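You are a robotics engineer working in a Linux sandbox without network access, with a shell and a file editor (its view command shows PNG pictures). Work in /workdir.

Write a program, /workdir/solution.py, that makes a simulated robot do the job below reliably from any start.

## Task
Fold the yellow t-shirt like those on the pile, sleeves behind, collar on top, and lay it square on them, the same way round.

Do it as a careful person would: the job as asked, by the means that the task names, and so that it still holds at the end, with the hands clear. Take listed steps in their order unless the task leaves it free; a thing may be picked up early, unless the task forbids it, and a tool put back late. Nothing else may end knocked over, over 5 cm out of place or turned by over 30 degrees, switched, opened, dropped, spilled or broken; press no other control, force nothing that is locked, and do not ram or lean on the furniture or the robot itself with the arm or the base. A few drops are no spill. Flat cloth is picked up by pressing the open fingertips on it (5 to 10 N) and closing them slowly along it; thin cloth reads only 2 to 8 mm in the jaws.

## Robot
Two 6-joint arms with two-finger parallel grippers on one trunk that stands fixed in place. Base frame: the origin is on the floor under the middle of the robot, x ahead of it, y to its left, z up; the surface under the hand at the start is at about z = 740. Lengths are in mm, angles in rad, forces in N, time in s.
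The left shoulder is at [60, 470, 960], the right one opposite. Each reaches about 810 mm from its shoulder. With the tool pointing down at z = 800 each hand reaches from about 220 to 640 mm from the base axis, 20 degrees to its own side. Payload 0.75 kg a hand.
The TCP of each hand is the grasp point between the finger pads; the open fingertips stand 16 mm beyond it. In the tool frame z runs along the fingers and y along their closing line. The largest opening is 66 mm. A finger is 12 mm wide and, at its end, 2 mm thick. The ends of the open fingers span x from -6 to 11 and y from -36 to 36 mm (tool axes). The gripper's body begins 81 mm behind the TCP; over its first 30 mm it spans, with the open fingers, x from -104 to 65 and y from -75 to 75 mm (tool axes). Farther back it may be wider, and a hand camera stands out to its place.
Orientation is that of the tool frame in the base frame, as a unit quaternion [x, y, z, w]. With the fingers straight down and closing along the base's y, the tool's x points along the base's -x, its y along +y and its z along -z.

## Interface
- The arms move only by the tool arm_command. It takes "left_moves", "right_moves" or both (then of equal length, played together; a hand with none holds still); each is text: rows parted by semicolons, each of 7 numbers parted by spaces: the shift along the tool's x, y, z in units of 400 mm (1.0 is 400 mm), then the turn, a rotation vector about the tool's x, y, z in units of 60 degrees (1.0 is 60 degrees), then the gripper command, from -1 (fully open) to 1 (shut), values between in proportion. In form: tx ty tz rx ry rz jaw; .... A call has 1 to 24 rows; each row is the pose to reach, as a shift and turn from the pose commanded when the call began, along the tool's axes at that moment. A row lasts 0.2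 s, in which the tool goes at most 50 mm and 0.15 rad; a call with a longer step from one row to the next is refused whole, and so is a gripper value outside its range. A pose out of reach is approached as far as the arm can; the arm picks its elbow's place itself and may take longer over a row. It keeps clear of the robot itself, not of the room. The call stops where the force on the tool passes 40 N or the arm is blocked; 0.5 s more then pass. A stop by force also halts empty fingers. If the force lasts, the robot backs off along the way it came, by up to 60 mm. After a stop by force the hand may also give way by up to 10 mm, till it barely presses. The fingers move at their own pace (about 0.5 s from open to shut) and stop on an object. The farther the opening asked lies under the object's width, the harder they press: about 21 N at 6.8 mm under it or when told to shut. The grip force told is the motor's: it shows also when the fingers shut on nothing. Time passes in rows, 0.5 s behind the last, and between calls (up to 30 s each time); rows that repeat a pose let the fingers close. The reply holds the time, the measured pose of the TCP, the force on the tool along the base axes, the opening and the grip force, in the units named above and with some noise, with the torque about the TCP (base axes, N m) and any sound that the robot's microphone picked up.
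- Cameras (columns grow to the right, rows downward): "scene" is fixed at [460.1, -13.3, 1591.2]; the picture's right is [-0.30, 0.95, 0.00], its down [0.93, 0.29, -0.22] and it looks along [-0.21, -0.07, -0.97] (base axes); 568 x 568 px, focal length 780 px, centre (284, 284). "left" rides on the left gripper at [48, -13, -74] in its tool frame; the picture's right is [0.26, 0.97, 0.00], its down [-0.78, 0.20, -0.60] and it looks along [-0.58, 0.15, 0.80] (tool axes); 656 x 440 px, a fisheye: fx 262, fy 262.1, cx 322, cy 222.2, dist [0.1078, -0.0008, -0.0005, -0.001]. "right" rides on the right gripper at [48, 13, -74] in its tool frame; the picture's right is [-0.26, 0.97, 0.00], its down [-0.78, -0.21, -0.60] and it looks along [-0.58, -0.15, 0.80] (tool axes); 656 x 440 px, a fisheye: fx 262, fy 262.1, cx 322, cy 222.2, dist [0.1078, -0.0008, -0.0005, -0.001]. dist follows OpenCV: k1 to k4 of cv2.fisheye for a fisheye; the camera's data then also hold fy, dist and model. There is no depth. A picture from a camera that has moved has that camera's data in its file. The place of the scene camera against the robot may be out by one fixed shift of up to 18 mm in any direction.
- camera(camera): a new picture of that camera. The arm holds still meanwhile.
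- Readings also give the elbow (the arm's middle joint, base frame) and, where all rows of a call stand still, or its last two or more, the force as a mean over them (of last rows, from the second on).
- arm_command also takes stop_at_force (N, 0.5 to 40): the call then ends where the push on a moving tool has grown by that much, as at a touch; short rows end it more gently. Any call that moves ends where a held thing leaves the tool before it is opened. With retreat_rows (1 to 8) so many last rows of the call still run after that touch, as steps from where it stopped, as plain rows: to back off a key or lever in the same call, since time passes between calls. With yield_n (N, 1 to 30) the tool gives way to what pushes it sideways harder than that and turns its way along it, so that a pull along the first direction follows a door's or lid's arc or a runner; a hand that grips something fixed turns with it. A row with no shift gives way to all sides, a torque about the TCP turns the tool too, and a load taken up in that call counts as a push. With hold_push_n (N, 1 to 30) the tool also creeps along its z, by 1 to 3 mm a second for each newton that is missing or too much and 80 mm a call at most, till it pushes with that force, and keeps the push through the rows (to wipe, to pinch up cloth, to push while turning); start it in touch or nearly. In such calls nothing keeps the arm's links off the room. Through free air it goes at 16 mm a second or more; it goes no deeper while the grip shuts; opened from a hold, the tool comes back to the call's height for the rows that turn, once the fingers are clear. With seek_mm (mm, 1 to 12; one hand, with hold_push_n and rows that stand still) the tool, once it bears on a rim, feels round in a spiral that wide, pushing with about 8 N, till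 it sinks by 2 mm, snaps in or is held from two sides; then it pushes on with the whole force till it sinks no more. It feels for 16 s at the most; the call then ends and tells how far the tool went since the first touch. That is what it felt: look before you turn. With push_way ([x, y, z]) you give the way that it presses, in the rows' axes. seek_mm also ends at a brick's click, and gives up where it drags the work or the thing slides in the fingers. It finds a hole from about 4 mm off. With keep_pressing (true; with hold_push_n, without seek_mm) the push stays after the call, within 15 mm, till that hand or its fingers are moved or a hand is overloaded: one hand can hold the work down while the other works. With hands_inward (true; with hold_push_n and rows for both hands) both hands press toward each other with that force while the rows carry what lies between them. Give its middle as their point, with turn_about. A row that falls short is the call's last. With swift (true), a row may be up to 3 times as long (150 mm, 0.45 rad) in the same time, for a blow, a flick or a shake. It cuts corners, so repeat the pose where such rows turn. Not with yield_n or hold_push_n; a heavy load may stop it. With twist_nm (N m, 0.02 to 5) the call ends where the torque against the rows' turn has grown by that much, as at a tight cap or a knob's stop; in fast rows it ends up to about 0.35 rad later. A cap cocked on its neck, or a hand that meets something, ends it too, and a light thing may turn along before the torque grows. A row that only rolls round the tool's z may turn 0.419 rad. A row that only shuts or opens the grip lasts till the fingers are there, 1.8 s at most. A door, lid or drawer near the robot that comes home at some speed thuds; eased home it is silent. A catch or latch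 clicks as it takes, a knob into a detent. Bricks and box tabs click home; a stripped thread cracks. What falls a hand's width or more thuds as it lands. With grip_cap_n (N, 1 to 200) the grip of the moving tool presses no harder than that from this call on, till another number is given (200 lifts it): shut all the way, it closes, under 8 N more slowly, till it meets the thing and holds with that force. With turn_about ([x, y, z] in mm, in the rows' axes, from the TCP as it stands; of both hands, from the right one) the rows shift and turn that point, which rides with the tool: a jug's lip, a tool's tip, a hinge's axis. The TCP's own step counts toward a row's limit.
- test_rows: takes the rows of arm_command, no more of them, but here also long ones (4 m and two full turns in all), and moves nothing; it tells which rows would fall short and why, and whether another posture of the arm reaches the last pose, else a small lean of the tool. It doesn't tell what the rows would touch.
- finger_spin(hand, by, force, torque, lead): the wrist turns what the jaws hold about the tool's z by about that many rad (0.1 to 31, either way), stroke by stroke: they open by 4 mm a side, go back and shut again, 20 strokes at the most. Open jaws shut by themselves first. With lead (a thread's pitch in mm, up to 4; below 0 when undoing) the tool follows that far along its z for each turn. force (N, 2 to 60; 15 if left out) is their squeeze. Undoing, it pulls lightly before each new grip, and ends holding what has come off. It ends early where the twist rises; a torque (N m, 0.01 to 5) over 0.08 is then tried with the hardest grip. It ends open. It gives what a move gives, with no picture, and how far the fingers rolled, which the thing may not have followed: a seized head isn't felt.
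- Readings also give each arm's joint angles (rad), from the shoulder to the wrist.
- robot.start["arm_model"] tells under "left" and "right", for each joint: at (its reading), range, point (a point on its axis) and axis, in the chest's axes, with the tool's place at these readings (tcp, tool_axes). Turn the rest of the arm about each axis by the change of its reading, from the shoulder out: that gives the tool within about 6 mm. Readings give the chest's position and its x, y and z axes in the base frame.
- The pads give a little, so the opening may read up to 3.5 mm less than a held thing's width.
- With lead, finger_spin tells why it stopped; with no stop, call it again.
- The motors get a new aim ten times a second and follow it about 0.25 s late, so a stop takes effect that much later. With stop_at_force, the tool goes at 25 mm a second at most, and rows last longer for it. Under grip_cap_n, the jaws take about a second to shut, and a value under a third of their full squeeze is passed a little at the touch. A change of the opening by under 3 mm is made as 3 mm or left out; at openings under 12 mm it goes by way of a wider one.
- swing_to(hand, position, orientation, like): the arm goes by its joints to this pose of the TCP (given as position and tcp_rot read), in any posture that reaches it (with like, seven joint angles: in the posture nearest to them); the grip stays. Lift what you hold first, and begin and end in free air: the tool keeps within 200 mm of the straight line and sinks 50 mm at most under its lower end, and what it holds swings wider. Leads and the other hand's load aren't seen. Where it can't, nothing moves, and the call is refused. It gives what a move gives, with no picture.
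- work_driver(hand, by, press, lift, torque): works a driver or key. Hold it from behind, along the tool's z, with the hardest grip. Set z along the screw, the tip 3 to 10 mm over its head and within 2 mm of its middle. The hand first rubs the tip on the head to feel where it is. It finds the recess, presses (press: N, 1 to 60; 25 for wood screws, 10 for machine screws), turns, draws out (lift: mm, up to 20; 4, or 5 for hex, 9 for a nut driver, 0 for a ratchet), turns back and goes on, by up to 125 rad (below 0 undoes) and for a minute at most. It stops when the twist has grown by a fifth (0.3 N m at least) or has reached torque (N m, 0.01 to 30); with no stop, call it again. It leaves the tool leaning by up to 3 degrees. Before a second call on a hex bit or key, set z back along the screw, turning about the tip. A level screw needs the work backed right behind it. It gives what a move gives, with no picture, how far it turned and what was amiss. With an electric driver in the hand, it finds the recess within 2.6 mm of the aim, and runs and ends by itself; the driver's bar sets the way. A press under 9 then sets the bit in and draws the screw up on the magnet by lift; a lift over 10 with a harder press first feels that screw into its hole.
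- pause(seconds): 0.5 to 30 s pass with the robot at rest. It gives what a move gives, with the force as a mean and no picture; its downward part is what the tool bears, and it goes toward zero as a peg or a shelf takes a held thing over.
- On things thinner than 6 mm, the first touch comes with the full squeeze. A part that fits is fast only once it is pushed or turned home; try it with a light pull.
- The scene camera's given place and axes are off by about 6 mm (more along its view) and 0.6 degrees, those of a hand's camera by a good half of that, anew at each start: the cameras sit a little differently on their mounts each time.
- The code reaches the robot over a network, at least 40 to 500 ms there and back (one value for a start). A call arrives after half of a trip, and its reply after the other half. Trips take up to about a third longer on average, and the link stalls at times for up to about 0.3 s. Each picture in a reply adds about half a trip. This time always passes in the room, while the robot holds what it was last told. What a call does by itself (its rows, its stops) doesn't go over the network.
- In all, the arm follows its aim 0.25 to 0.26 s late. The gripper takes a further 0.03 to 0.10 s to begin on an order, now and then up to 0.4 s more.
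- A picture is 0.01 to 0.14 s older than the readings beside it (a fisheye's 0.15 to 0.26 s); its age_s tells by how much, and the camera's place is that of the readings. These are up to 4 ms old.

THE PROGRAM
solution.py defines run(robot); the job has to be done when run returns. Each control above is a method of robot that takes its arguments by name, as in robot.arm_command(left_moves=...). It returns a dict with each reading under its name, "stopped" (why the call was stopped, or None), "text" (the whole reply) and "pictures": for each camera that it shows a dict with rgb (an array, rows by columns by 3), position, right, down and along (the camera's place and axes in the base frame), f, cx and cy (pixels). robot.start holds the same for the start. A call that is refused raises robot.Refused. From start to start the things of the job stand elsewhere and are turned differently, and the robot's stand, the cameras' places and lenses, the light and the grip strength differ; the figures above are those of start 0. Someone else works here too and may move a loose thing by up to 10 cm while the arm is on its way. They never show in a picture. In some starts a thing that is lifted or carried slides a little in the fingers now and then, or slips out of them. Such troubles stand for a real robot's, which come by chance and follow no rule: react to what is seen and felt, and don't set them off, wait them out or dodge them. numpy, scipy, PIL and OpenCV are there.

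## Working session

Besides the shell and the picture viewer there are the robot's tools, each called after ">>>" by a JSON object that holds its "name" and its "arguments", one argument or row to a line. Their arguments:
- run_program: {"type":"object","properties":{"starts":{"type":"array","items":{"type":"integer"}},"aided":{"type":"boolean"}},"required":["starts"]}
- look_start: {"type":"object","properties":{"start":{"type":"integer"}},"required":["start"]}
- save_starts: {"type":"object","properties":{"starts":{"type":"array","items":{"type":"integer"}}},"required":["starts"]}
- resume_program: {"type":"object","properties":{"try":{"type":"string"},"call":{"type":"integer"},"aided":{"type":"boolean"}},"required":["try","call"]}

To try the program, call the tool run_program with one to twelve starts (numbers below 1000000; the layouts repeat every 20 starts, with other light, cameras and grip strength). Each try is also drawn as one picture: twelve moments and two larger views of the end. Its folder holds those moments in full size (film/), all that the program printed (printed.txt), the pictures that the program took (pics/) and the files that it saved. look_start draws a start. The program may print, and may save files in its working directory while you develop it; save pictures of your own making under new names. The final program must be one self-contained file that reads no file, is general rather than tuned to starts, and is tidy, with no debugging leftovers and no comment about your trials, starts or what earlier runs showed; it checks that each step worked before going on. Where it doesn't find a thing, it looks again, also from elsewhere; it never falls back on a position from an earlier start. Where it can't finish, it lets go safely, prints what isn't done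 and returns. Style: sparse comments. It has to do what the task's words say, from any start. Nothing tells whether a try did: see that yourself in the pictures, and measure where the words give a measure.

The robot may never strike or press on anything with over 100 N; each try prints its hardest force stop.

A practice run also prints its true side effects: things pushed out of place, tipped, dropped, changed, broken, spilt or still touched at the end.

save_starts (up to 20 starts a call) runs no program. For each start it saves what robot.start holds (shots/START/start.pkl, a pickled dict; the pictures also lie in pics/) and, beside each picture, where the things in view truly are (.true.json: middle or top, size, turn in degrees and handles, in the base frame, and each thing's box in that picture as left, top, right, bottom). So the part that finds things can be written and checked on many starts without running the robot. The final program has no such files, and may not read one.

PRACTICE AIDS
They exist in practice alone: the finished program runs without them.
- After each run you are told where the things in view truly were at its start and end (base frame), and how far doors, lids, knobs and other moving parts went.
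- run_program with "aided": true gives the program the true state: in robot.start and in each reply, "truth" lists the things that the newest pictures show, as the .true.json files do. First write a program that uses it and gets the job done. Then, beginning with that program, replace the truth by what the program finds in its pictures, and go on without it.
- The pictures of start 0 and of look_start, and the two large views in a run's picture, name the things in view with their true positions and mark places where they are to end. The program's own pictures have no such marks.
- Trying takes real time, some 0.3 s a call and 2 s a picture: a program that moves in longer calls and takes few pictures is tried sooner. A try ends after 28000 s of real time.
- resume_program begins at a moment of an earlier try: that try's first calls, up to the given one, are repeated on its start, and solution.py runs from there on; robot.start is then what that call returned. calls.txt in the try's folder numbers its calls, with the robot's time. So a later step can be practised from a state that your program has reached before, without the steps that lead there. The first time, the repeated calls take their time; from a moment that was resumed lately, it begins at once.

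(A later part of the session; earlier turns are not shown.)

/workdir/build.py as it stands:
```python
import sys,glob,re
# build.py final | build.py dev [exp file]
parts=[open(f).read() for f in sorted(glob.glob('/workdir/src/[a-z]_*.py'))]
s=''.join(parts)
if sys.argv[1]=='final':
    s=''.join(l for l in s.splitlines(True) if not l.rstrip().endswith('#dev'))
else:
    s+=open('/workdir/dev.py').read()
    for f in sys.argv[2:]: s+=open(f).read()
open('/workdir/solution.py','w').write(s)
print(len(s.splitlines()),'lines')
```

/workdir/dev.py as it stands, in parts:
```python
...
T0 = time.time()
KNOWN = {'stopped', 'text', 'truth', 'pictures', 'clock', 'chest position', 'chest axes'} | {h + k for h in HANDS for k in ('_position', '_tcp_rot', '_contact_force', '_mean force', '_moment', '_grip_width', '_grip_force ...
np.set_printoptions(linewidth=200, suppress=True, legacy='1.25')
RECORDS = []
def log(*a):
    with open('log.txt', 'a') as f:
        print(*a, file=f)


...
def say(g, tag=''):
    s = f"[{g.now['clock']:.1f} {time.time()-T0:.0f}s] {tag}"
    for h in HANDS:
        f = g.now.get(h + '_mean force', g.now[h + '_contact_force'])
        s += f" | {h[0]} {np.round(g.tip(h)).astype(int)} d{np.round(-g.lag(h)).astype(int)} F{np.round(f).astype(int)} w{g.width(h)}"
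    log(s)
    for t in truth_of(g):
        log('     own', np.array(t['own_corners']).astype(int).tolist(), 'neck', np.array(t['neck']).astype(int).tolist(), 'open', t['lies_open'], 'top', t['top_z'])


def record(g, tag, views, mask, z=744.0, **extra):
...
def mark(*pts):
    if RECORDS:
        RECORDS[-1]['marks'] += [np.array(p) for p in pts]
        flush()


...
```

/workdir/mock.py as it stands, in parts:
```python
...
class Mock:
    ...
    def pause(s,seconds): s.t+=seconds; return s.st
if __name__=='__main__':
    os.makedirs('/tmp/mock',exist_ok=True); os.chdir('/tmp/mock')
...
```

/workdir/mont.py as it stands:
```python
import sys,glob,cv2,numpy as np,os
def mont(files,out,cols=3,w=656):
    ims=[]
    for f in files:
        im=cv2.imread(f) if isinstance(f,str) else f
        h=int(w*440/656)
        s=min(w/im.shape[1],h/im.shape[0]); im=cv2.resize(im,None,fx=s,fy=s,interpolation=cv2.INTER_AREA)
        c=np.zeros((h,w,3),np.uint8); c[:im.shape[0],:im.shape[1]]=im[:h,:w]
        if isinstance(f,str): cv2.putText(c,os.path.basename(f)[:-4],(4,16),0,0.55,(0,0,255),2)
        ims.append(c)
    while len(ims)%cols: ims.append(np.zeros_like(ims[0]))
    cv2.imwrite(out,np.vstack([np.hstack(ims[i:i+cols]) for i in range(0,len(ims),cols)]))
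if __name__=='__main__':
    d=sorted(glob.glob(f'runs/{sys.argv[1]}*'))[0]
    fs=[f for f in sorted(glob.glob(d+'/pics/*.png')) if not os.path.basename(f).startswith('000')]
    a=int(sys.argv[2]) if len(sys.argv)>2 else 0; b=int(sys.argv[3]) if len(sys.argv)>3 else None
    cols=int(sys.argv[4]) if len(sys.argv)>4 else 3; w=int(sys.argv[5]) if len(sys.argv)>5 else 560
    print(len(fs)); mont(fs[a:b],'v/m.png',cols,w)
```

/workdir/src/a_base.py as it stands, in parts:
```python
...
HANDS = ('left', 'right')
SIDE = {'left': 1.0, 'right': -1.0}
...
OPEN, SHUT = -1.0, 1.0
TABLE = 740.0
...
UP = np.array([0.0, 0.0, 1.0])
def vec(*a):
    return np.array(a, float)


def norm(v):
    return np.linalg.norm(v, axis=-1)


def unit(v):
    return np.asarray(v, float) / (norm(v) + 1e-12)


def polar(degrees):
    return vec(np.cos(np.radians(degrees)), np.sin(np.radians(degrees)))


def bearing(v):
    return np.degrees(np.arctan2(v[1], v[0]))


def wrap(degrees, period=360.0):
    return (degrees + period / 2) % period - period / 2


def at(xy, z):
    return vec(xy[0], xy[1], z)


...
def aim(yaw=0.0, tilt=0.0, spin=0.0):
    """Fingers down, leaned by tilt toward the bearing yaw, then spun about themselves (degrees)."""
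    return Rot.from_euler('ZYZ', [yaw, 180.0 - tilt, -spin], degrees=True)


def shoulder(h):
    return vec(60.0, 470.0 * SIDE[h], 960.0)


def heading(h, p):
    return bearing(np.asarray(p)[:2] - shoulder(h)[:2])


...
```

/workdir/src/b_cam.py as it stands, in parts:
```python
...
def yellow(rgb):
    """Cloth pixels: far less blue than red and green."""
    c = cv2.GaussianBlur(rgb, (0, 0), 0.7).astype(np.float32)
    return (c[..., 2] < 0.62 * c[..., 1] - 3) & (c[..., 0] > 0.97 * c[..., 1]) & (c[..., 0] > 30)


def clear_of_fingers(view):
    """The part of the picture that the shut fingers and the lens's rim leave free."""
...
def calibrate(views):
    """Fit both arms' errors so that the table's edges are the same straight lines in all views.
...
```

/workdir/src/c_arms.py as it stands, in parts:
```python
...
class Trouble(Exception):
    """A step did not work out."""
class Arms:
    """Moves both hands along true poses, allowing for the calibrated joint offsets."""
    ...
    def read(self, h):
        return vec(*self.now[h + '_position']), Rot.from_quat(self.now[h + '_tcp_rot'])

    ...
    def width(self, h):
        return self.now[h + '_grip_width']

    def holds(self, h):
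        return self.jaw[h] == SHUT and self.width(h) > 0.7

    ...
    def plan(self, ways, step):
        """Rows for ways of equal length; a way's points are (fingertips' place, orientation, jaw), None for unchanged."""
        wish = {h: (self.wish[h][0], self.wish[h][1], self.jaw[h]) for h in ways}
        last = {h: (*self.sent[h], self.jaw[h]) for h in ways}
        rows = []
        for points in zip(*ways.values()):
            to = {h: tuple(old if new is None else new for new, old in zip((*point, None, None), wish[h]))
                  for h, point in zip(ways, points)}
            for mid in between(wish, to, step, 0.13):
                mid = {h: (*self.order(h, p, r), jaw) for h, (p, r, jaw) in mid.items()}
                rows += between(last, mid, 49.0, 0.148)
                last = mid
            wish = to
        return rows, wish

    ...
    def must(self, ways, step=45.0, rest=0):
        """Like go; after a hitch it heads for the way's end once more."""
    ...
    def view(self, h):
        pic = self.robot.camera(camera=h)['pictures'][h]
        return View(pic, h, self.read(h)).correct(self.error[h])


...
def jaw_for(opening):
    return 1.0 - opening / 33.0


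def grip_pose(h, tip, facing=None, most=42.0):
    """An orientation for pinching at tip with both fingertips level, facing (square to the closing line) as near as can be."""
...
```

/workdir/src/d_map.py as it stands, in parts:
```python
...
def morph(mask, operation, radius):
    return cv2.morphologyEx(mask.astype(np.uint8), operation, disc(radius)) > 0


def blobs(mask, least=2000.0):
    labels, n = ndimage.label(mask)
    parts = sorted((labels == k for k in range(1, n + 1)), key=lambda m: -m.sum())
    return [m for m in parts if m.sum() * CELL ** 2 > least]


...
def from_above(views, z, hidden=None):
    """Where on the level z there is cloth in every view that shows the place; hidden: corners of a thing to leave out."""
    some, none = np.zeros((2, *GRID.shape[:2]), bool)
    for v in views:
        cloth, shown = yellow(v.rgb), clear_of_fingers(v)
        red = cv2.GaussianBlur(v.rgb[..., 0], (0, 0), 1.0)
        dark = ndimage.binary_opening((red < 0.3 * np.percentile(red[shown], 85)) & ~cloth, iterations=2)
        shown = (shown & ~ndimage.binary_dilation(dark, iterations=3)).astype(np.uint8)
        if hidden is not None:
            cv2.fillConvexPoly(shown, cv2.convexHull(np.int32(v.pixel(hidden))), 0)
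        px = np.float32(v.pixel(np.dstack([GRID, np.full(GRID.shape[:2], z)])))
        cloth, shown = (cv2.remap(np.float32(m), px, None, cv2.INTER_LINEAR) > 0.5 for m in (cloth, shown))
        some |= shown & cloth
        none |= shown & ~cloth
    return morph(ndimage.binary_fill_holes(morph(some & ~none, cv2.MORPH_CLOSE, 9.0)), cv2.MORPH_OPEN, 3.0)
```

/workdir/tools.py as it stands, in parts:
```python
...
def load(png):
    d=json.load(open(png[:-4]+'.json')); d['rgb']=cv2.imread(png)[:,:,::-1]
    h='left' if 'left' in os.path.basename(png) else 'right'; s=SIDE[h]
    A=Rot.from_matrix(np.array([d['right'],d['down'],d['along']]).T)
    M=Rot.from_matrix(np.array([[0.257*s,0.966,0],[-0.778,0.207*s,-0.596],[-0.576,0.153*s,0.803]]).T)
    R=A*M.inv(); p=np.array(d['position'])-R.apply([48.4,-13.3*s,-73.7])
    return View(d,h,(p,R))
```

```bash
cd /workdir; cat > exp/e6.py <<'EOF'


SIGHTS = [((380, 330, 1215), 90, 20), ((300, 380, 1235), 70, 15), ((430, 300, 1135), 90, 15), ((450, 430, 1035), 90, 0), ((450, 430, 1035), 0, 0),
          ((350, 250, 920), 0, 0), ((550, 200, 920), 30, 20), ((450, 200, 985), 30, 10), ((300, 200, 1135), 30, 10), ((260, 300, 1235), 0, 10)]


def sight(h, p, yaw, tilt):
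    return vec(p[0], p[1] * SIDE[h], p[2]), aim(-yaw * SIDE[h], tilt), SHUT


class Job:
    def __init__(self, robot):
        self.g = g = Arms(robot)
        views = []
        for s in SIGHTS:
            g.must({h: sight(h, *s) for h in HANDS}, rest=1)
            views += [g.view(h) for h in HANDS]
        g.error, self.edges, miss = calibrate(views)
        log('edges', self.edges.round(), np.degrees(np.percentile(miss, [50, 90])).round(2), len(miss))
        best = None
        for m in blobs(from_above(views[-2:], 779.0), 15000):
            (cx, cy), (a, b), ang = cv2.minAreaRect(np.float32(GRID[m]))
            fill = m.sum() * 9 / (a * b)
            log('blob', np.round([cx, cy, a, b, ang]), round(fill, 2))
            if best is None or fill > best[0]:
                best = fill, vec(cx, cy), wrap(ang, 90)
        self.pile = box(best[1], best[2], 135, 122)
        self.hidden = np.array([at(c, z) for c in self.pile for z in (740, 785)])
        self.near = self.edges[0]
        self.right = max(-70.0, self.pile[:, 1].max() + 30)
        self.facing = {}
        self.opening = (66.0, 44.0)[int(abs(robot.start['left_position'][0]) * 10) % 2]
        log('opening', self.opening, 'right', self.right)

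    def look(self, tag, hands=HANDS, move=True):
        g = self.g
        if move:
            g.must({h: sight(h, (260, 300, 1235), 0, 14) for h in hands}, rest=1)
        views = [g.view(h) for h in hands]
        parts = blobs(from_above(views, 744.0, self.hidden))
        mask = parts[0] if parts else np.zeros(GRID.shape[:2], bool)
        record(g, tag, views, mask)
        say(g, f'look {len(RECORDS) - 1} {tag} area {mask.sum() * 9e-3:.0f}')
        return mask

    def pinch(self, spots, depth=13.0):
        g, ways = self.g, {}
        mark(*spots.values())
        for h, xy in spots.items():
            tip = at(xy, TABLE)
            r = grip_pose(h, tip)
            if r is None:
                raise Trouble(f'out of reach {h} {xy}')
            self.facing[h] = heading(h, tip)
            jaw = jaw_for(self.opening)
            ways[h] = [(tip + 150 * UP, r, jaw), (tip + 20 * UP,), (tip - depth * UP,)]
        for h in HANDS:
            if h not in spots and not g.holds(h):
                ways[h] = [(vec(300, 540 * SIDE[h], 1130), aim(0, 10)), (), ()]
        g.must(ways, rest=1)
        say(g, 'down')
        g.must({h: [(None, None, jaw + (SHUT - jaw) * k / 5) for k in range(1, 5)] + [(None, None, SHUT)] for h in spots}, rest=2)
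        say(g, 'pinched')
        g.must({h: (at(xy, TABLE + 50),) for h, xy in spots.items()})
        say(g, 'lifted')
        return all(g.holds(h) for h in spots)

    def release(self, hands):
        g = self.g
        g.must({h: [(None, None, jaw_for(45)), (), (g.wish[h][0] + 25 * UP,), (g.wish[h][0] + 150 * UP,)] for h in hands})

    def trail(self):
        g = self.g
        x, y = self.near + 170, self.right - 40
        r = aim(-45, 10)
        g.must({'left': [((g.wish['left'][0] + vec(x, y, 1250)) / 2 + 60 * UP, r), (vec(x, y, 1335),)]}, rest=2)
        say(g, 'hang')
        g.must({'left': (vec(x, y + 520, 940),), 'right': sight('right', (260, 260, 1235), 15, 14)}, rest=1)
        if not g.holds('left'):
            return None, 0
        pts = GRID[self.look('trail', ['right'], False)]
        hand = g.tip('left')[:2]
        tip = pts[np.argmin(pts[:, 1])]
        pts = pts[norm(pts - tip) < 150]
        tip = pts[np.argmax(norm(pts - hand))]
        inner = pts[norm(pts - tip) < 40].mean(0)
        return tip + 13 * unit(inner - tip), norm(tip - hand)

    def lay(self, ends, depth, most, slack):
        """ends: where the right hand ends and the bearing of the line to the left hand."""
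        g = self.g
        end, angle = ends
        gap = g.wish['left'][0] - g.wish['right'][0]
        sep = min(norm(gap) - 10, most - 60)
        turn = wrap(angle - bearing(gap))
        r = {h: aim(np.clip(self.facing[h] + turn, -45 * SIDE[h] - 90, -45 * SIDE[h] + 90)) for h in HANDS}
        def pair(x, z, sep):
            return {'right': (at(end + (x, 0), z), r['right']), 'left': (at(end + (x, 0) + sep * polar(angle), z), r['left'])}
        g.must(pair(depth * 0.5, TABLE + depth + 40, sep))
        say(g, 'up')
        while sep < most:
            sep += 30
            g.must(pair(depth * 0.5, TABLE + depth + 40, sep))
            lag = (g.lag('left') - g.lag('right'))[:2] @ polar(angle)
            log('   sep', round(sep), 'lag', round(lag), g.width('left'), g.width('right'))
            if lag > 14:
                sep -= 2 * lag
                break
        say(g, f'taut {sep:.0f}')
        sep -= slack
        way = [pair(depth + 50, TABLE + depth + 30, sep)] * 3 + [pair(30, TABLE + 30, sep), pair(0, TABLE + 6, sep - 10)]
        g.must({h: [w[h] for w in way] for h in HANDS})
        say(g, 'laid')
        held = {h: g.tip(h)[:2] for h in HANDS}
        self.release(HANDS)
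        return held


def inset(pts, tip, by=13):
    return tip + by * unit(pts[norm(pts - tip) < 40].mean(0) - tip)


def diagonal(j, spot):
    g = j.g
    for attempt in range(5):
        if j.pinch({'left': spot}):
            spot, reach = j.trail()
            log('reach', round(reach))
            if spot is not None and reach > 400:
                j.facing['left'] = -45
                if j.pinch({'right': spot}):
                    return j.lay((vec(j.near + 50, j.right), 90), 350, 600, 0)
                j.release(['right'])
            g.must({'left': (g.wish['left'][0] * (1, 1, 0) + vec(0, 60, 800),)})
            j.release(['left'])
            if spot is not None:
                continue
        else:
            j.release(['left'])
        pts = GRID[j.look('again')]
        ok = norm(pts - shoulder('left')[:2]) < 690
        spot = inset(pts, pts[np.argmax(norm(pts - pts.mean(0)) * ok)], 22)
    raise Trouble('no diagonal')


def run(robot):
    j = Job(robot)
    g = j.g
    try:
        pts = GRID[j.look('heap')]
        ok = norm(pts - shoulder('left')[:2]) < 690
        spot = inset(pts, pts[np.argmax(norm(pts - pts.mean(0)) * ok)], 25)
        for k in range(2):
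            held = diagonal(j, spot)
            pts = GRID[j.look('diag')]
            tip = pts[np.argmax(pts[:, 0])]
            spot = inset(pts, tip)
            if abs(tip[1] - held['right'][1]) < abs(tip[1] - held['left'][1]):
                break
        else:
            return
        hem = inset(pts, pts[np.argmin(pts[:, 1])])
        if j.pinch({'left': spot, 'right': hem}):
            j.lay((vec(j.near + 90, j.right), 100), 480, 450, 25)
        j.look('side')
    except Trouble as e:
        log('TROUBLE', e)
EOF
python3 build.py dev exp/e6.py; sed -i 's/def camera(s,camera): return .*/def camera(s,camera): return {"pictures":s.start["pictures"],"truth":s.start["truth"]}/' mock.py; python3 mock.py 12 2>&1 | tail -5; cut -c1-200 /tmp/mock/log.txt | grep -v own | head -30
```

```text
628 lines
ok 21.400000000000002 11
   ODD None {'arm_model': {'left': {'at': [0.6723, -0.01972, 0.0, 1.55177, -0.00035, 1.62141, 0.6716], 'range': [[-3.05433, 3.05433], [-1.81514, 1.22173], [0.0, 0.0], [0.03491, 3.10669], [-3.05433, 3.
   ODD None {'arm_model': {'left': {'at': [0.6723, -0.01972, 0.0, 1.55177, -0.00035, 1.62141, 0.6716], 'range': [[-3.05433, 3.05433], [-1.81514, 1.22173], [0.0, 0.0], [0.03491, 3.10669], [-3.05433, 3.
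   ODD None {'arm_model': {'left': {'at': [0.6723, -0.01972, 0.0, 1.55177, -0.00035, 1.62141, 0.6716], 'range': [[-3.05433, 3.05433], [-1.81514, 1.22173], [0.0, 0.0], [0.03491, 3.10669], [-3.05433, 3.
   ODD None {'arm_model': {'left': {'at': [0.6723, -0.01972, 0.0, 1.55177, -0.00035, 1.62141, 0.6716], 'range': [[-3.05433, 3.05433], [-1.81514, 1.22173], [0.0, 0.0], [0.03491, 3.10669], [-3.05433, 3.
   ODD None {'arm_model': {'left': {'at': [0.6723, -0.01972, 0.0, 1.55177, -0.00035, 1.62141, 0.6716], 'range': [[-3.05433, 3.05433], [-1.81514, 1.22173], [0.0, 0.0], [0.03491, 3.10669], [-3.05433, 3.
   ODD None {'arm_model': {'left': {'at': [0.6723, -0.01972, 0.0, 1.55177, -0.00035, 1.62141, 0.6716], 'range': [[-3.05433, 3.05433], [-1.81514, 1.22173], [0.0, 0.0], [0.03491, 3.10669], [-3.05433, 3.
   ODD None {'arm_model': {'left': {'at': [0.6723, -0.01972, 0.0, 1.55177, -0.00035, 1.62141, 0.6716], 'range': [[-3.05433, 3.05433], [-1.81514, 1.22173], [0.0, 0.0], [0.03491, 3.10669], [-3.05433, 3.
   ODD None {'arm_model': {'left': {'at': [0.6723, -0.01972, 0.0, 1.55177, -0.00035, 1.62141, 0.6716], 'range': [[-3.05433, 3.05433], [-1.81514, 1.22173], [0.0, 0.0], [0.03491, 3.10669], [-3.05433, 3.
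   ODD None {'arm_model': {'left': {'at': [0.6723, -0.01972, 0.0, 1.55177, -0.00035, 1.62141, 0.6716], 'range': [[-3.05433, 3.05433], [-1.81514, 1.22173], [0.0, 0.0], [0.03491, 3.10669], [-3.05433, 3.
   ODD None {'arm_model': {'left': {'at': [0.6723, -0.01972, 0.0, 1.55177, -0.00035, 1.62141, 0.6716], 'range': [[-3.05433, 3.05433], [-1.81514, 1.22173], [0.0, 0.0], [0.03491, 3.10669], [-3.05433, 3.
edges [ 189.  800.  549. -564.] [0.   0.01] 40
blob [ 472. -244.  224.  249.    9.] 0.66
blob [365.  37. 169. 188.  27.] 0.68
opening 44.0 right 236.69395605690994
   ODD None {'arm_model': {'left': {'at': [0.6723, -0.01972, 0.0, 1.55177, -0.00035, 1.62141, 0.6716], 'range': [[-3.05433, 3.05433], [-1.81514, 1.22173], [0.0, 0.0], [0.03491, 3.10669], [-3.05433, 3.
[21.4 3s] look 0 heap area 45 | l [ 260  300 1235] d[0 0 0] F[0 0 0] w4.0 | r [ 260 -300 1235] d[0 0 0] F[1 0 0] w4.0
TROUBLE out of reach left [ 390.88926022 -252.64952652]
```

```bash
cd /workdir; sed -i "s/KNOWN = {'stopped',/KNOWN = {'arm_model', 'stopped',/" dev.py; cat > mock6.py <<'EOF'
import mock,glob,json,cv2,os,numpy as np,sys
fs=sorted(glob.glob('/workdir/runs/008_start13/pics/*.png'))[4:-1]
def pic(f):
    d=json.load(open(f[:-4]+'.json')); d['rgb']=cv2.imread(f)[:,:,::-1]; return d
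P={'left':pic(fs[8]),'right':pic(fs[9])}
mock.Mock.camera=lambda s,camera:{'pictures':P}
os.makedirs('/tmp/mock',exist_ok=True); os.chdir('/tmp/mock'); os.system('rm -f log.txt rec*')
ns={}; exec(compile(open('/workdir/solution.py').read(),'solution.py','exec'),ns)
old=ns['Job'].look
def poly(p):
    m=np.zeros(ns['GRID'].shape[:2],np.uint8); cv2.fillPoly(m,[np.int32((np.array(p)-ns['CORNER'])/3)[:,::-1]],1); return m>0
def look(s,tag,*a,**k):
    m=old(s,tag,*a,**k)
    if tag=='trail': return poly([(380,10),(450,300),(330,300)])
    if tag=='diag': return poly([(270,-40),(600,120),(500,400),(270,520)])
    return m
ns['Job'].look=look
m=mock.Mock(13); ns['run'](m); print(m.t,m.n)
EOF
python3 build.py dev exp/e6.py; time python3 mock6.py 2>&1 | tail -5; cut -c1-160 /tmp/mock/log.txt | grep -v own | head -60
```

```text
628 lines
               ~~~~~~~^^^^^^^^^^^^^^^^^^^^^^
  File "solution.py", line 345, in between
    return [{h: (a[h][0] + (b[h][0] - a[h][0]) * s, a[h][1] * Rot.from_rotvec(turns[h] * s), b[h][2]) for h in a}
                                                                                             ~~~~^^^
IndexError: tuple index out of range
edges [ 208.  840.  596. -535.] [0.02 0.07] 100
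blob [ 418. -190.  228.  191.   10.] 0.64
blob [437. 223. 157. 198.  40.] 0.74
opening 44.0 right 432.7872475147059
[21.4 7s] look 0 heap area 31 | l [ 260  300 1235] d[0 0 0] F[0 0 0] w4.0 | r [ 260 -300 1235] d[0 0 0] F[-1  0  0] w4.0
[27.6 7s] pinched | l [ 353 -126  727] d[0 0 0] F[0 0 0] w4.0 | r [ 260 -300 1235] d[0 0 0] F[-1  0  0] w4.0
[28.6 7s] lifted | l [ 353 -126  790] d[0 0 0] F[0 0 0] w4.0 | r [ 260 -300 1235] d[0 0 0] F[-1  0  0] w4.0
[33.4 7s] hang | l [ 378  393 1335] d[0 0 0] F[0 0 0] w4.0 | r [ 260 -300 1235] d[0 0 0] F[-1  0  0] w4.0
[37.4 7s] look 1 trail area 49 | l [378 913 940] d[0 0 0] F[0 0 0] w4.0 | r [ 260 -260 1235] d[0 0 0] F[-1  0  0] w4.0
reach 904
[43.2 8s] pinched | l [378 913 940] d[0 0 0] F[0 0 0] w4.0 | r [378  22 727] d[0 0 0] F[-1  0  0] w4.0
[44.2 8s] lifted | l [378 913 940] d[0 0 0] F[0 0 0] w4.0 | r [378  22 790] d[0 0 0] F[-1  0  0] w4.0
[48.4 8s] up | l [ 433  972 1129] d[0 0 0] F[0 0 0] w4.0 | r [ 354  241 1130] d[0 0 0] F[-1  0  0] w4.0
   sep 570 lag 0 4.0 4.0
   sep 600 lag 0 4.0 4.0
[50.0 8s] taut 600 | l [ 433 1032 1129] d[0 0 0] F[0 0 0] w4.0 | r [ 354  241 1130] d[0 0 0] F[-1  0  0] w4.0
[56.2 9s] laid | l [ 258 1023  746] d[0 0 0] F[0 0 0] w4.0 | r [217 245 746] d[0 0 0] F[-1  0  0] w4.0
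real	0m9.673s
user	0m9.521s
sys	0m0.448s
```

```bash
cd /workdir; sed -i 's/zip((\*point, None, None), wish\[h\])/zip((*point, None, None, None), wish[h])/' src/c_arms.py; cat > t1.py <<'EOF'
from tools import *
ims=[]
for s in (13,17,4):
    V=[load(f) for f in sorted(glob.glob(f'runs/008_start{s}/pics/*.png'))[4:-1]]
    err,edges,miss=calibrate(V)
    for v in V[8:10]:
        im=v.rgb[:,:,::-1].copy(); im[~clear_of_fingers(v)]//=2; im[yellow(v.rgb)]=(255,0,255); ims.append(im)
    m=from_above(V[8:10],779.0); ims.append(cv2.cvtColor(np.uint8(m[::-1,::-1]*255),cv2.COLOR_GRAY2BGR))
mont(ims,'v/m.png',3,600)
EOF
python3 t1.py
```

```text
(no output)
```

View /workdir/v/m.png

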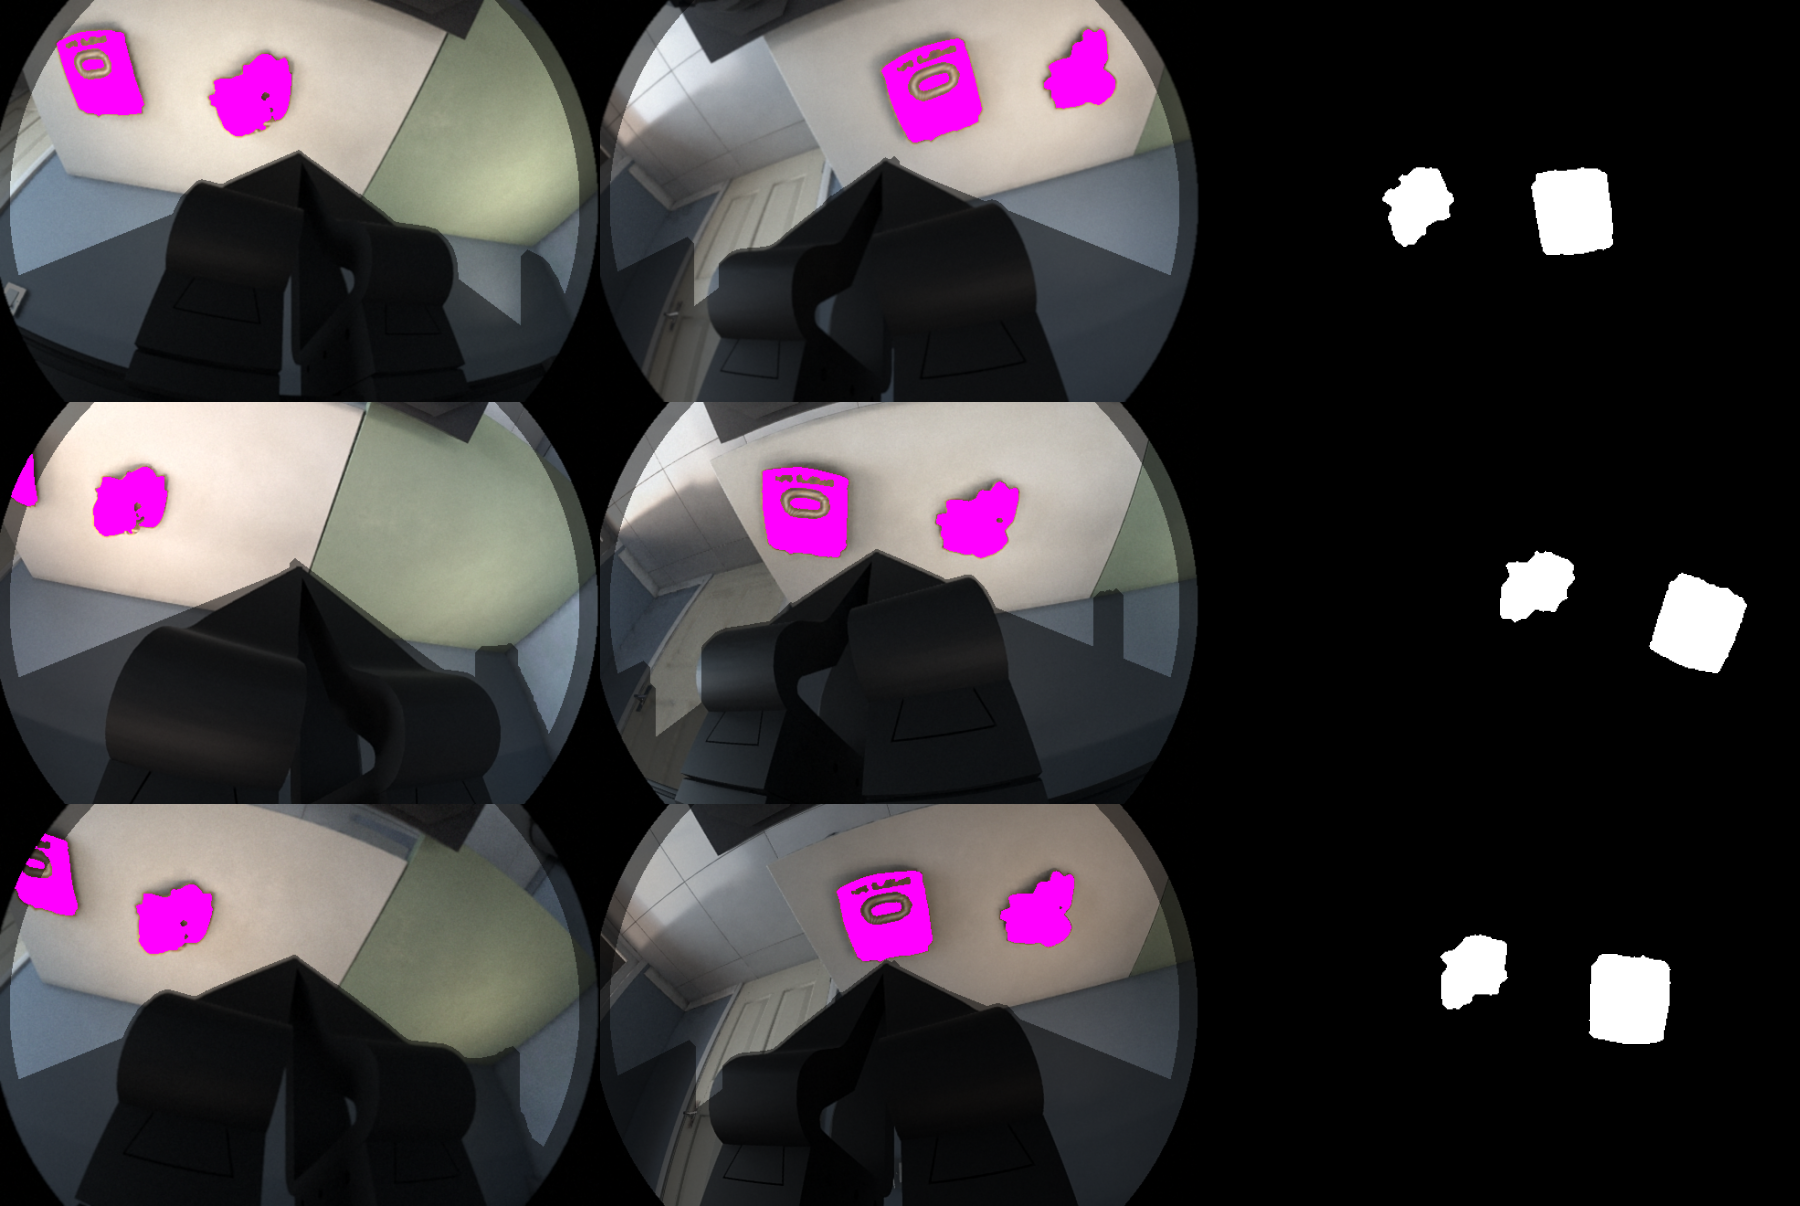

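```bash
cd /workdir; python3 - <<'EOF'
s=open('exp/e6.py').read()
s=s.replace('''        if move:
            g.must({h: sight(h, (260, 300, 1235), 0, 14) for h in hands}, rest=1)
        views = [g.view(h) for h in hands]
''','''        views = []
        if move:
            for tilt in (28, 10):
                g.must({'left': (vec(270, 300, 1235), aim(0, tilt), SHUT), 'right': (vec(270, -130, 1235), aim(0, tilt), SHUT)}, rest=1)
                views += [g.view(h) for h in hands]
        else:
            views = [g.view(h) for h in hands]
''').replace("sight('right', (260, 260, 1235), 15, 14)","(vec(280, -200, 1235), aim(0, 12), SHUT)")
open('exp/e6.py','w').write(s)
s=open('mock6.py').read()
s=s.replace("old=ns['Job'].look","ns['calibrate']=lambda v:({h:np.zeros(12) for h in ('left','right')},np.array([212.,847,610,-518]),np.zeros(3))\nold=ns['Job'].look")
open('mock6.py','w').write(s)
EOF
python3 build.py dev exp/e6.py; time python3 mock6.py 2>&1 | tail -5; cut -c1-160 /tmp/mock/log.txt | grep -v ' own' | head -60
```

```text
632 lines
104.00000000000001 43
edges [ 212.  847.  610. -518.] [0. 0.] 3
blob [449. 197. 164. 127.  28.] 0.72
opening 44.0 right 398.15995604288224
[23.4 1s] look 0 heap area 32 | l [ 270  300 1235] d[0 0 0] F[0 0 0] w4.0 | r [ 270 -130 1235] d[0 0 0] F[-1  0  0] w4.0
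[27.6 1s] down | l [ 351 -148  727] d[0 0 0] F[0 0 0] w43.99989000000001 | r [ 270 -130 1235] d[0 0 0] F[-1  0  0] w4.0
[29.6 1s] pinched | l [ 351 -148  727] d[0 0 0] F[0 0 0] w4.0 | r [ 270 -130 1235] d[0 0 0] F[-1  0  0] w4.0
[30.6 1s] lifted | l [ 351 -148  790] d[0 0 0] F[0 0 0] w4.0 | r [ 270 -130 1235] d[0 0 0] F[-1  0  0] w4.0
[35.2 1s] hang | l [ 382  358 1335] d[0 0 0] F[0 0 0] w4.0 | r [ 270 -130 1235] d[0 0 0] F[-1  0  0] w4.0
[39.2 2s] look 1 trail area 47 | l [382 878 940] d[0 0 0] F[0 0 0] w4.0 | r [ 280 -200 1235] d[0 0 0] F[-1  0  0] w4.0
reach 869
[42.8 2s] down | l [382 878 940] d[0 0 0] F[0 0 0] w4.0 | r [378  22 727] d[0 0 0] F[-1  0  0] w43.99989000000001
[44.8 2s] pinched | l [382 878 940] d[0 0 0] F[0 0 0] w4.0 | r [378  22 727] d[0 0 0] F[-1  0  0] w4.0
[45.8 2s] lifted | l [382 878 940] d[0 0 0] F[0 0 0] w4.0 | r [378  22 790] d[0 0 0] F[-1  0  0] w4.0
[50.0 2s] up | l [ 437  938 1130] d[0 0 0] F[0 0 0] w4.0 | r [ 366  235 1130] d[0 0 0] F[-1  0  0] w4.0
   sep 570 lag 0 4.0 4.0
   sep 600 lag 0 4.0 4.0
[51.6 2s] taut 600 | l [ 437  998 1129] d[0 0 0] F[0 0 0] w4.0 | r [ 366  235 1130] d[0 0 0] F[-1  0  0] w4.0
[58.0 3s] laid | l [262 988 746] d[0 0 0] F[0 0 0] w4.0 | r [226 244 746] d[0 0 0] F[-1  0  0] w4.0
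[65.8 3s] look 2 diag area 32 | l [ 270  300 1235] d[0 0 0] F[0 0 0] w4.0 | r [ 270 -130 1235] d[0 0 0] F[-1  0  0] w4.0
[70.0 4s] down | l [588 125 727] d[0 0 0] F[0 0 0] w43.99989000000001 | r [277 -31 727] d[0 0 0] F[-1  0  0] w43.99989000000001
[72.0 4s] pinched | l [588 125 727] d[0 0 0] F[0 0 0] w4.0 | r [277 -31 727] d[0 0 0] F[-1  0  0] w4.0
[73.0 4s] lifted | l [588 125 790] d[0 0 0] F[0 0 0] w4.0 | r [277 -31 790] d[0 0 0] F[-1  0  0] w4.0
[79.6 4s] up | l [ 483  731 1260] d[0 0 0] F[0 0 0] w4.0 | r [ 413  166 1259] d[0 0 0] F[-1  0  0] w4.0
   sep 368 lag 0 4.0 4.0
   sep 398 lag 0 4.0 4.0
   sep 428 lag 0 4.0 4.0
   sep 458 lag 0 4.0 4.0
[82.8 4s] taut 458 | l [ 462  849 1259] d[0 0 0] F[0 0 0] w4.0 | r [ 413  166 1259] d[0 0 0] F[-1  0  0] w4.0
[95.6 6s] laid | l [229 815 746] d[0 0 0] F[0 0 0] w4.0 | r [257 236 746] d[0 0 0] F[-1  0  0] w4.0
[104.0 7s] look 3 side area 32 | l [ 270  300 1235] d[0 0 0] F[0 0 0] w4.0 | r [ 270 -130 1235] d[0 0 0] F[-1  0  0] w4.0
real	0m7.638s
user	0m7.040s
sys	0m0.636s
```

```bash
cd /workdir; python3 - <<'EOF'
s=open('src/d_map.py').read()
s=s.replace('''        some |= shown & cloth
        none |= shown & ~cloth
    return morph(ndimage.binary_fill_holes(morph(some & ~none, cv2.MORPH_CLOSE, 9.0)), cv2.MORPH_OPEN, 3.0)''','''        cloth = ndimage.binary_fill_holes(morph(cloth, cv2.MORPH_CLOSE, 9.0))
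        some |= shown & cloth
        none |= shown & ~cloth
    return morph(ndimage.binary_fill_holes(some & ~none), cv2.MORPH_OPEN, 3.0)''')
open('src/d_map.py','w').write(s)
EOF
python3 build.py dev exp/e6.py; python3 mock6.py 2>&1 | tail -5; cut -c1-130 /tmp/mock/log.txt | grep -v ' own' | grep -E 'blob|open|up|laid|taut|TROU|hang'
```

```text
633 lines
98.39999999999999 45
blob [ 420. -223.  225.  190.   11.] 0.76
blob [449. 197. 164. 128.  27.] 0.72
opening 44.0 right -48.08234442334398
[35.0 1s] hang | l [ 382  -88 1333] d[0 0 0] F[0 0 0] w4.0 | r [ 270 -130 1235] d[0 0 0] F[-1  0  0] w4.0
[48.8 1s] up | l [ 437  378 1130] d[0 0 0] F[0 0 0] w4.0 | r [ 437  -48 1130] d[0 0 0] F[-1  0  0] w4.0
[53.6 1s] taut 607 | l [ 437  558 1130] d[0 0 0] F[0 0 0] w4.0 | r [ 437  -48 1130] d[0 0 0] F[-1  0  0] w4.0
[60.6 1s] laid | l [262 548 746] d[0 0 0] F[0 0 0] w4.0 | r [262 -48 746] d[0 0 0] F[-1  0  0] w4.0
[78.2 2s] up | l [ 483  285 1260] d[0 0 0] F[0 0 0] w4.0 | r [ 542  -48 1258] d[0 0 0] F[-1  0  0] w4.0
[81.4 2s] taut 458 | l [ 462  403 1260] d[0 0 0] F[0 0 0] w4.0 | r [ 542  -48 1258] d[0 0 0] F[-1  0  0] w4.0
[90.6 2s] laid | l [229 369 746] d[0 0 0] F[0 0 0] w4.0 | r [302 -48 746] d[0 0 0] F[-1  0  0] w4.0
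```

>>> {"name": "run_program", "arguments": {
  "starts": [13,12,17,0,4,5,10,1,3,7,18,9],
  "aided": true
}}

```text
start 13: the program ran to its end; ended at 157 s after 86 calls; force stops 0; side effects: none; picture: runs/009_start13/film.png
truly, at the start (base frame, mm): yellow t-shirt middle [445.0, 217.0, 775.0], its own corners (two of the hem, then the upper outer ends) [[365.0, 218.0, 742.0], [440.0, 239.0, 741.0], [465.0, 119.0, 741.0], [382.0, 287.0, 743.0]], the middle of its top edge [540.0, 168.0, 742.0], 17% lying open; folded yellow t-shirt middle [425.0, -195.0, 771.0], turned -82.0 degrees; folded yellow t-shirt middle [437.0, -184.0, 750.0], turned -85.0 degrees
truly, at the end (base frame, mm): yellow t-shirt middle [428.0, 173.0, 747.0], its own corners (two of the hem, then the upper outer ends) [[342.0, -36.0, 769.0], [491.0, -48.0, 742.0], [608.0, 179.0, 742.0], [256.0, 337.0, 762.0]], the middle of its top edge [460.0, 346.0, 742.0], 72% lying open

start 12: the program ran to its end; ended at 134 s after 63 calls; force stops 0; side effects: sports tee is still touched; picture: runs/009_start12/film.png
truly, at the start (base frame, mm): yellow t-shirt middle [382.0, 55.0, 775.0], its own corners (two of the hem, then the upper outer ends) [[303.0, 35.0, 742.0], [370.0, 75.0, 741.0], [426.0, -35.0, 741.0], [302.0, 106.0, 743.0]], the middle of its top edge [485.0, 32.0, 742.0], 17% lying open; folded yellow t-shirt middle [476.0, -235.0, 771.0], turned -83.0 degrees; folded yellow t-shirt middle [488.0, -225.0, 750.0], turned -86.0 degrees
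truly, at the end (base frame, mm): yellow t-shirt middle [293.0, 178.0, 748.0], its own corners (two of the hem, then the upper outer ends) [[449.0, 278.0, 758.0], [239.0, 482.0, 761.0], [453.0, 252.0, 741.0], [292.0, -55.0, 741.0]], the middle of its top edge [321.0, -3.0, 748.0], 47% lying open; folded yellow t-shirt middle [476.0, -235.0, 771.0], turned -83.0 degrees; folded yellow t-shirt middle [488.0, -225.0, 750.0], turned -86.0 degrees

start 17: the program ran to its end; ended at 159 s after 76 calls; force stops 0; side effects: none; picture: runs/009_start17/film.png
truly, at the start (base frame, mm): yellow t-shirt middle [498.0, -98.0, 775.0], its own corners (two of the hem, then the upper outer ends) [[424.0, -66.0, 742.0], [502.0, -76.0, 741.0], [479.0, -197.0, 741.0], [467.0, -9.0, 743.0]], the middle of its top edge [566.0, -180.0, 742.0], 17% lying open; folded yellow t-shirt middle [395.0, -525.0, 771.0], turned -110.0 degrees; folded yellow t-shirt middle [405.0, -523.0, 750.0], turned -112.0 degrees
truly, at the end (base frame, mm): yellow t-shirt middle [362.0, 290.0, 754.0], its own corners (two of the hem, then the upper outer ends) [[360.0, 73.0, 753.0], [384.0, 114.0, 742.0], [380.0, 207.0, 776.0], [413.0, 313.0, 741.0]], the middle of its top edge [395.0, 486.0, 752.0], 32% lying open

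start 0: the program ran to its end; ended at 152 s after 78 calls; force stops 0; side effects: none; picture: runs/009_start0/film.png
truly, at the start (base frame, mm): yellow t-shirt middle [479.0, -2.0, 775.0], its own corners (two of the hem, then the upper outer ends) [[399.0, -7.0, 742.0], [472.0, 20.0, 741.0], [508.0, -98.0, 741.0], [410.0, 63.0, 743.0]], the middle of its top edge [578.0, -42.0, 742.0], 17% lying open
truly, at the end (base frame, mm): yellow t-shirt middle [370.0, 266.0, 753.0], its own corners (two of the hem, then the upper outer ends) [[410.0, 336.0, 770.0], [428.0, 447.0, 748.0], [309.0, 135.0, 760.0], [277.0, 111.0, 741.0]], the middle of its top edge [395.0, 79.0, 745.0], 36% lying open

start 4: the program ran to its end; ended at 206 s after 110 calls; force stops 0; side effects: none; picture: runs/009_start4/film.png
truly, at the start (base frame, mm): yellow t-shirt middle [544.0, 57.0, 775.0], its own corners (two of the hem, then the upper outer ends) [[467.0, 81.0, 742.0], [545.0, 80.0, 741.0], [535.0, -43.0, 741.0], [504.0, 142.0, 743.0]], the middle of its top edge [621.0, -17.0, 742.0], 17% lying open; folded yellow t-shirt middle [466.0, -347.0, 771.0], turned -94.0 degrees; folded yellow t-shirt middle [475.0, -347.0, 750.0], turned -96.0 degrees
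truly, at the end (base frame, mm): yellow t-shirt middle [469.0, 132.0, 747.0], its own corners (two of the hem, then the upper outer ends) [[299.0, -97.0, 750.0], [610.0, -105.0, 742.0], [688.0, 164.0, 741.0], [238.0, 264.0, 756.0]], the middle of its top edge [505.0, 319.0, 742.0], 81% lying open

start 5: the program ran to its end; ended at 145 s after 78 calls; force stops 0; side effects: sports tee is still touched; picture: runs/009_start5/film.png
truly, at the start (base frame, mm): yellow t-shirt middle [447.0, 14.0, 775.0], its own corners (two of the hem, then the upper outer ends) [[366.0, 9.0, 742.0], [439.0, 36.0, 741.0], [474.0, -82.0, 741.0], [378.0, 80.0, 743.0]], the middle of its top edge [545.0, -27.0, 742.0], 17% lying open; folded yellow t-shirt middle [479.0, -408.0, 771.0], turned -99.0 degrees; folded yellow t-shirt middle [489.0, -412.0, 750.0], turned -102.0 degrees
truly, at the end (base frame, mm): yellow t-shirt middle [505.0, -1.0, 755.0], its own corners (two of the hem, then the upper outer ends) [[676.0, -137.0, 742.0], [651.0, 54.0, 744.0], [585.0, -26.0, 743.0], [375.0, -119.0, 779.0]], the middle of its top edge [329.0, 5.0, 743.0], 46% lying open; folded yellow t-shirt middle [479.0, -408.0, 771.0], turned -99.0 degrees; folded yellow t-shirt middle [489.0, -412.0, 750.0], turned -102.0 degrees

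start 10: the program ran to its end; ended at 188 s after 76 calls; force stops 0; side effects: none; picture: runs/009_start10/film.png
truly, at the start (base frame, mm): yellow t-shirt middle [401.0, -36.0, 775.0], its own corners (two of the hem, then the upper outer ends) [[323.0, -14.0, 742.0], [401.0, -13.0, 741.0], [395.0, -136.0, 741.0], [358.0, 48.0, 743.0]], the middle of its top edge [480.0, -107.0, 742.0], 17% lying open; folded yellow t-shirt middle [469.0, -354.0, 771.0], turned -71.0 degrees; folded yellow t-shirt middle [478.0, -341.0, 750.0], turned -74.0 degrees
truly, at the end (base frame, mm): yellow t-shirt middle [367.0, 301.0, 753.0], its own corners (two of the hem, then the upper outer ends) [[280.0, 66.0, 746.0], [336.0, 116.0, 741.0], [463.0, 319.0, 742.0], [319.0, 301.0, 772.0]], the middle of its top edge [351.0, 536.0, 777.0], 43% lying open

start 1: the program ran to its end; ended at 160 s after 80 calls; force stops 0; side effects: sports tee is still touched; picture: runs/009_start1/film.png
truly, at the start (base frame, mm): yellow t-shirt middle [465.0, -5.0, 775.0], its own corners (two of the hem, then the upper outer ends) [[389.0, -34.0, 742.0], [452.0, 14.0, 741.0], [520.0, -89.0, 741.0], [380.0, 37.0, 743.0]], the middle of its top edge [571.0, -15.0, 742.0], 17% lying open; folded yellow t-shirt middle [398.0, -517.0, 771.0], turned -108.0 degrees; folded yellow t-shirt middle [407.0, -516.0, 750.0], turned -111.0 degrees
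truly, at the end (base frame, mm): yellow t-shirt middle [317.0, 227.0, 747.0], its own corners (two of the hem, then the upper outer ends) [[352.0, 280.0, 742.0], [258.0, 505.0, 760.0], [530.0, 349.0, 748.0], [238.0, -72.0, 749.0]], the middle of its top edge [435.0, 93.0, 742.0], 61% lying open

start 3: the program ran to its end; ended at 275 s after 127 calls; force stops 0; side effects: none; picture: runs/009_start3/film.png
truly, at the start (base frame, mm): yellow t-shirt middle [466.0, 107.0, 775.0], its own corners (two of the hem, then the upper outer ends) [[388.0, 126.0, 742.0], [466.0, 130.0, 741.0], [464.0, 6.0, 741.0], [421.0, 189.0, 743.0]], the middle of its top edge [548.0, 38.0, 742.0], 17% lying open; folded yellow t-shirt middle [399.0, -302.0, 771.0], turned -104.0 degrees; folded yellow t-shirt middle [409.0, -304.0, 750.0], turned -107.0 degrees
truly, at the end (base frame, mm): yellow t-shirt middle [327.0, 206.0, 747.0], its own corners (two of the hem, then the upper outer ends) [[552.0, 28.0, 744.0], [534.0, 371.0, 749.0], [235.0, 445.0, 748.0], [263.0, -28.0, 762.0]], the middle of its top edge [310.0, 200.0, 746.0], 68% lying open; folded yellow t-shirt middle [399.0, -302.0, 771.0], turned -104.0 degrees; folded yellow t-shirt middle [409.0, -304.0, 750.0], turned -107.0 degrees

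start 7: the program ran to its end; ended at 179 s after 76 calls; force stops 0; side effects: none; picture: runs/009_start7/film.png
truly, at the start (base frame, mm): yellow t-shirt middle [430.0, -3.0, 775.0], its own corners (two of the hem, then the upper outer ends) [[350.0, -15.0, 742.0], [421.0, 18.0, 741.0], [465.0, -97.0, 741.0], [356.0, 56.0, 743.0]], the middle of its top edge [531.0, -36.0, 742.0], 17% lying open; folded yellow t-shirt middle [391.0, -498.0, 771.0], turned -81.0 degrees; folded yellow t-shirt middle [402.0, -486.0, 750.0], turned -84.0 degrees
truly, at the end (base frame, mm): yellow t-shirt middle [346.0, 311.0, 753.0], its own corners (two of the hem, then the upper outer ends) [[301.0, 156.0, 762.0], [361.0, 65.0, 742.0], [420.0, 178.0, 758.0], [414.0, 466.0, 760.0]], the middle of its top edge [411.0, 393.0, 742.0], 38% lying open

start 18: the program ran to its end; ended at 237 s after 120 calls; force stops 0; side effects: none; picture: runs/009_start18/film.png
truly, at the start (base frame, mm): yellow t-shirt middle [444.0, 22.0, 775.0], its own corners (two of the hem, then the upper outer ends) [[364.0, 15.0, 742.0], [436.0, 44.0, 741.0], [475.0, -73.0, 741.0], [374.0, 86.0, 743.0]], the middle of its top edge [543.0, -16.0, 742.0], 17% lying open; folded yellow t-shirt middle [420.0, -462.0, 771.0], turned -115.0 degrees; folded yellow t-shirt middle [430.0, -457.0, 750.0], turned -118.0 degrees
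truly, at the end (base frame, mm): yellow t-shirt middle [420.0, 129.0, 745.0], its own corners (two of the hem, then the upper outer ends) [[544.0, -108.0, 742.0], [244.0, -115.0, 752.0], [227.0, 274.0, 769.0], [670.0, 169.0, 742.0]], the middle of its top edge [451.0, 337.0, 742.0], 84% lying open

start 9: the program ran to its end; ended at 160 s after 76 calls; force stops 0; side effects: none; picture: runs/009_start9/film.png
truly, at the start (base frame, mm): yellow t-shirt middle [482.0, 53.0, 775.0], its own corners (two of the hem, then the upper outer ends) [[402.0, 61.0, 742.0], [479.0, 76.0, 741.0], [494.0, -46.0, 741.0], [425.0, 129.0, 743.0]], the middle of its top edge [572.0, -4.0, 742.0], 17% lying open
truly, at the end (base frame, mm): yellow t-shirt middle [363.0, 308.0, 755.0], its own corners (two of the hem, then the upper outer ends) [[322.0, 199.0, 743.0], [366.0, 82.0, 742.0], [426.0, 163.0, 766.0], [283.0, 407.0, 755.0]], the middle of its top edge [419.0, 428.0, 761.0], 35% lying open
```

```bash
cd /workdir; cat > recs.py <<'EOF'
import sys,glob,pickle,cv2,numpy as np,os
X=(130,850); Y=(-330,650)
def cell(p): return (int((Y[1]-p[1])/3),int((X[1]-p[0])/3))
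def draw(r,title='',k=1.0,X=X,Y=Y,truth=True):
    i0,i1=int((X[0]-120)/3),int((X[1]-120)/3); j0,j1=int((Y[0]+780)/3),int((Y[1]+780)/3)
    im=r['rgb'][i0:i1,j0:j1][::-1,::-1,::-1].copy(); m=r['mask'][i0:i1,j0:j1][::-1,::-1].astype(np.uint8)
    im=cv2.resize(im,None,fx=k,fy=k,interpolation=cv2.INTER_CUBIC if k>1 else cv2.INTER_AREA)
    f=lambda p:(int(((780+0)*0+(-780+3*(j1-1))-p[1])/3*k+k/2),int(((120+3*(i1-1))-p[0])/3*k+k/2))
    cs=cv2.findContours(cv2.resize(m,None,fx=k,fy=k,interpolation=cv2.INTER_NEAREST),cv2.RETR_EXTERNAL,cv2.CHAIN_APPROX_NONE)[0]
    cv2.drawContours(im,cs,-1,(0,120,0),1)
    for t in r['truth'] if truth else []:
        if t['name']=='yellow t-shirt':
            for n,p in zip('HHSSN',t['own_corners']+[t['neck']]): cv2.putText(im,n,(f(p)[0]-4,f(p)[1]+4),0,0.4,(255,0,0),1)
    for p in r['marks']:
        if p.ndim==1: cv2.drawMarker(im,f(p),(0,0,255),cv2.MARKER_TILTED_CROSS,8,2)
        else: cv2.polylines(im,[np.int32([f(q) for q in p])],True,(255,0,255),1)
    cv2.putText(im,title+' '+r['tag'],(3,13),0,0.45,(0,255,255),1)
    return im
def load(d): return [pickle.load(open(f,'rb')) for f in sorted(glob.glob(d+'/rec*.pkl'))]
def sheet(ims,cols,out='v/m.png'):
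    ims=list(ims)
    while len(ims)%cols: ims.append(np.zeros_like(ims[0]))
    cv2.imwrite(out,np.vstack([np.hstack(ims[i:i+cols]) for i in range(0,len(ims),cols)]))
if __name__=='__main__':
    # recs.py RUN starts(comma|all) tags(comma|all) cols scale
    run,starts,tags,cols,k=sys.argv[1],sys.argv[2],sys.argv[3],int(sys.argv[4]),float(sys.argv[5])
    ds=sorted(glob.glob(f'runs/{run}_*')) if starts=='all' else [glob.glob(f'runs/{run}_start{s}')[0] for s in starts.split(',')]
    ims=[]
    for d in ds:
        R=load(d)
        for i,r in enumerate(R):
            if tags=='all' or r['tag'] in tags.split(',') or (tags=='last' and i==len(R)-1): ims.append(draw(r,f"{d.split('start')[-1]}:{i}",k))
    print(len(ims)); sheet(ims,cols)
EOF
python3 recs.py 009 13,12,17,0,4,5 all 7 0.8; tail -qn1 runs/009_start*/log.txt | cut -c1-100; grep -h -o '^\[[0-9.]* [0-9]*s\]' runs/009_start3/log.txt | tail -1
```

```text
31
TROUBLE no diagonal
TROUBLE an arm did not get to its place
TROUBLE no diagonal
TROUBLE an arm did not get to its place
     own [[342, -36, 769], [491, -48, 742], [608, 179, 742], [256, 337, 762]] neck [460, 346, 742] o
TROUBLE no diagonal
     own [[544, -108, 742], [244, -115, 752], [227, 274, 769], [670, 169, 742]] neck [451, 337, 742]
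TROUBLE an arm did not get to its place
     own [[299, -97, 750], [610, -105, 742], [688, 164, 741], [238, 264, 756]] neck [505, 319, 742] 
TROUBLE an arm did not get to its place
TROUBLE no diagonal
TROUBLE no diagonal
[269.2 1650s]
```

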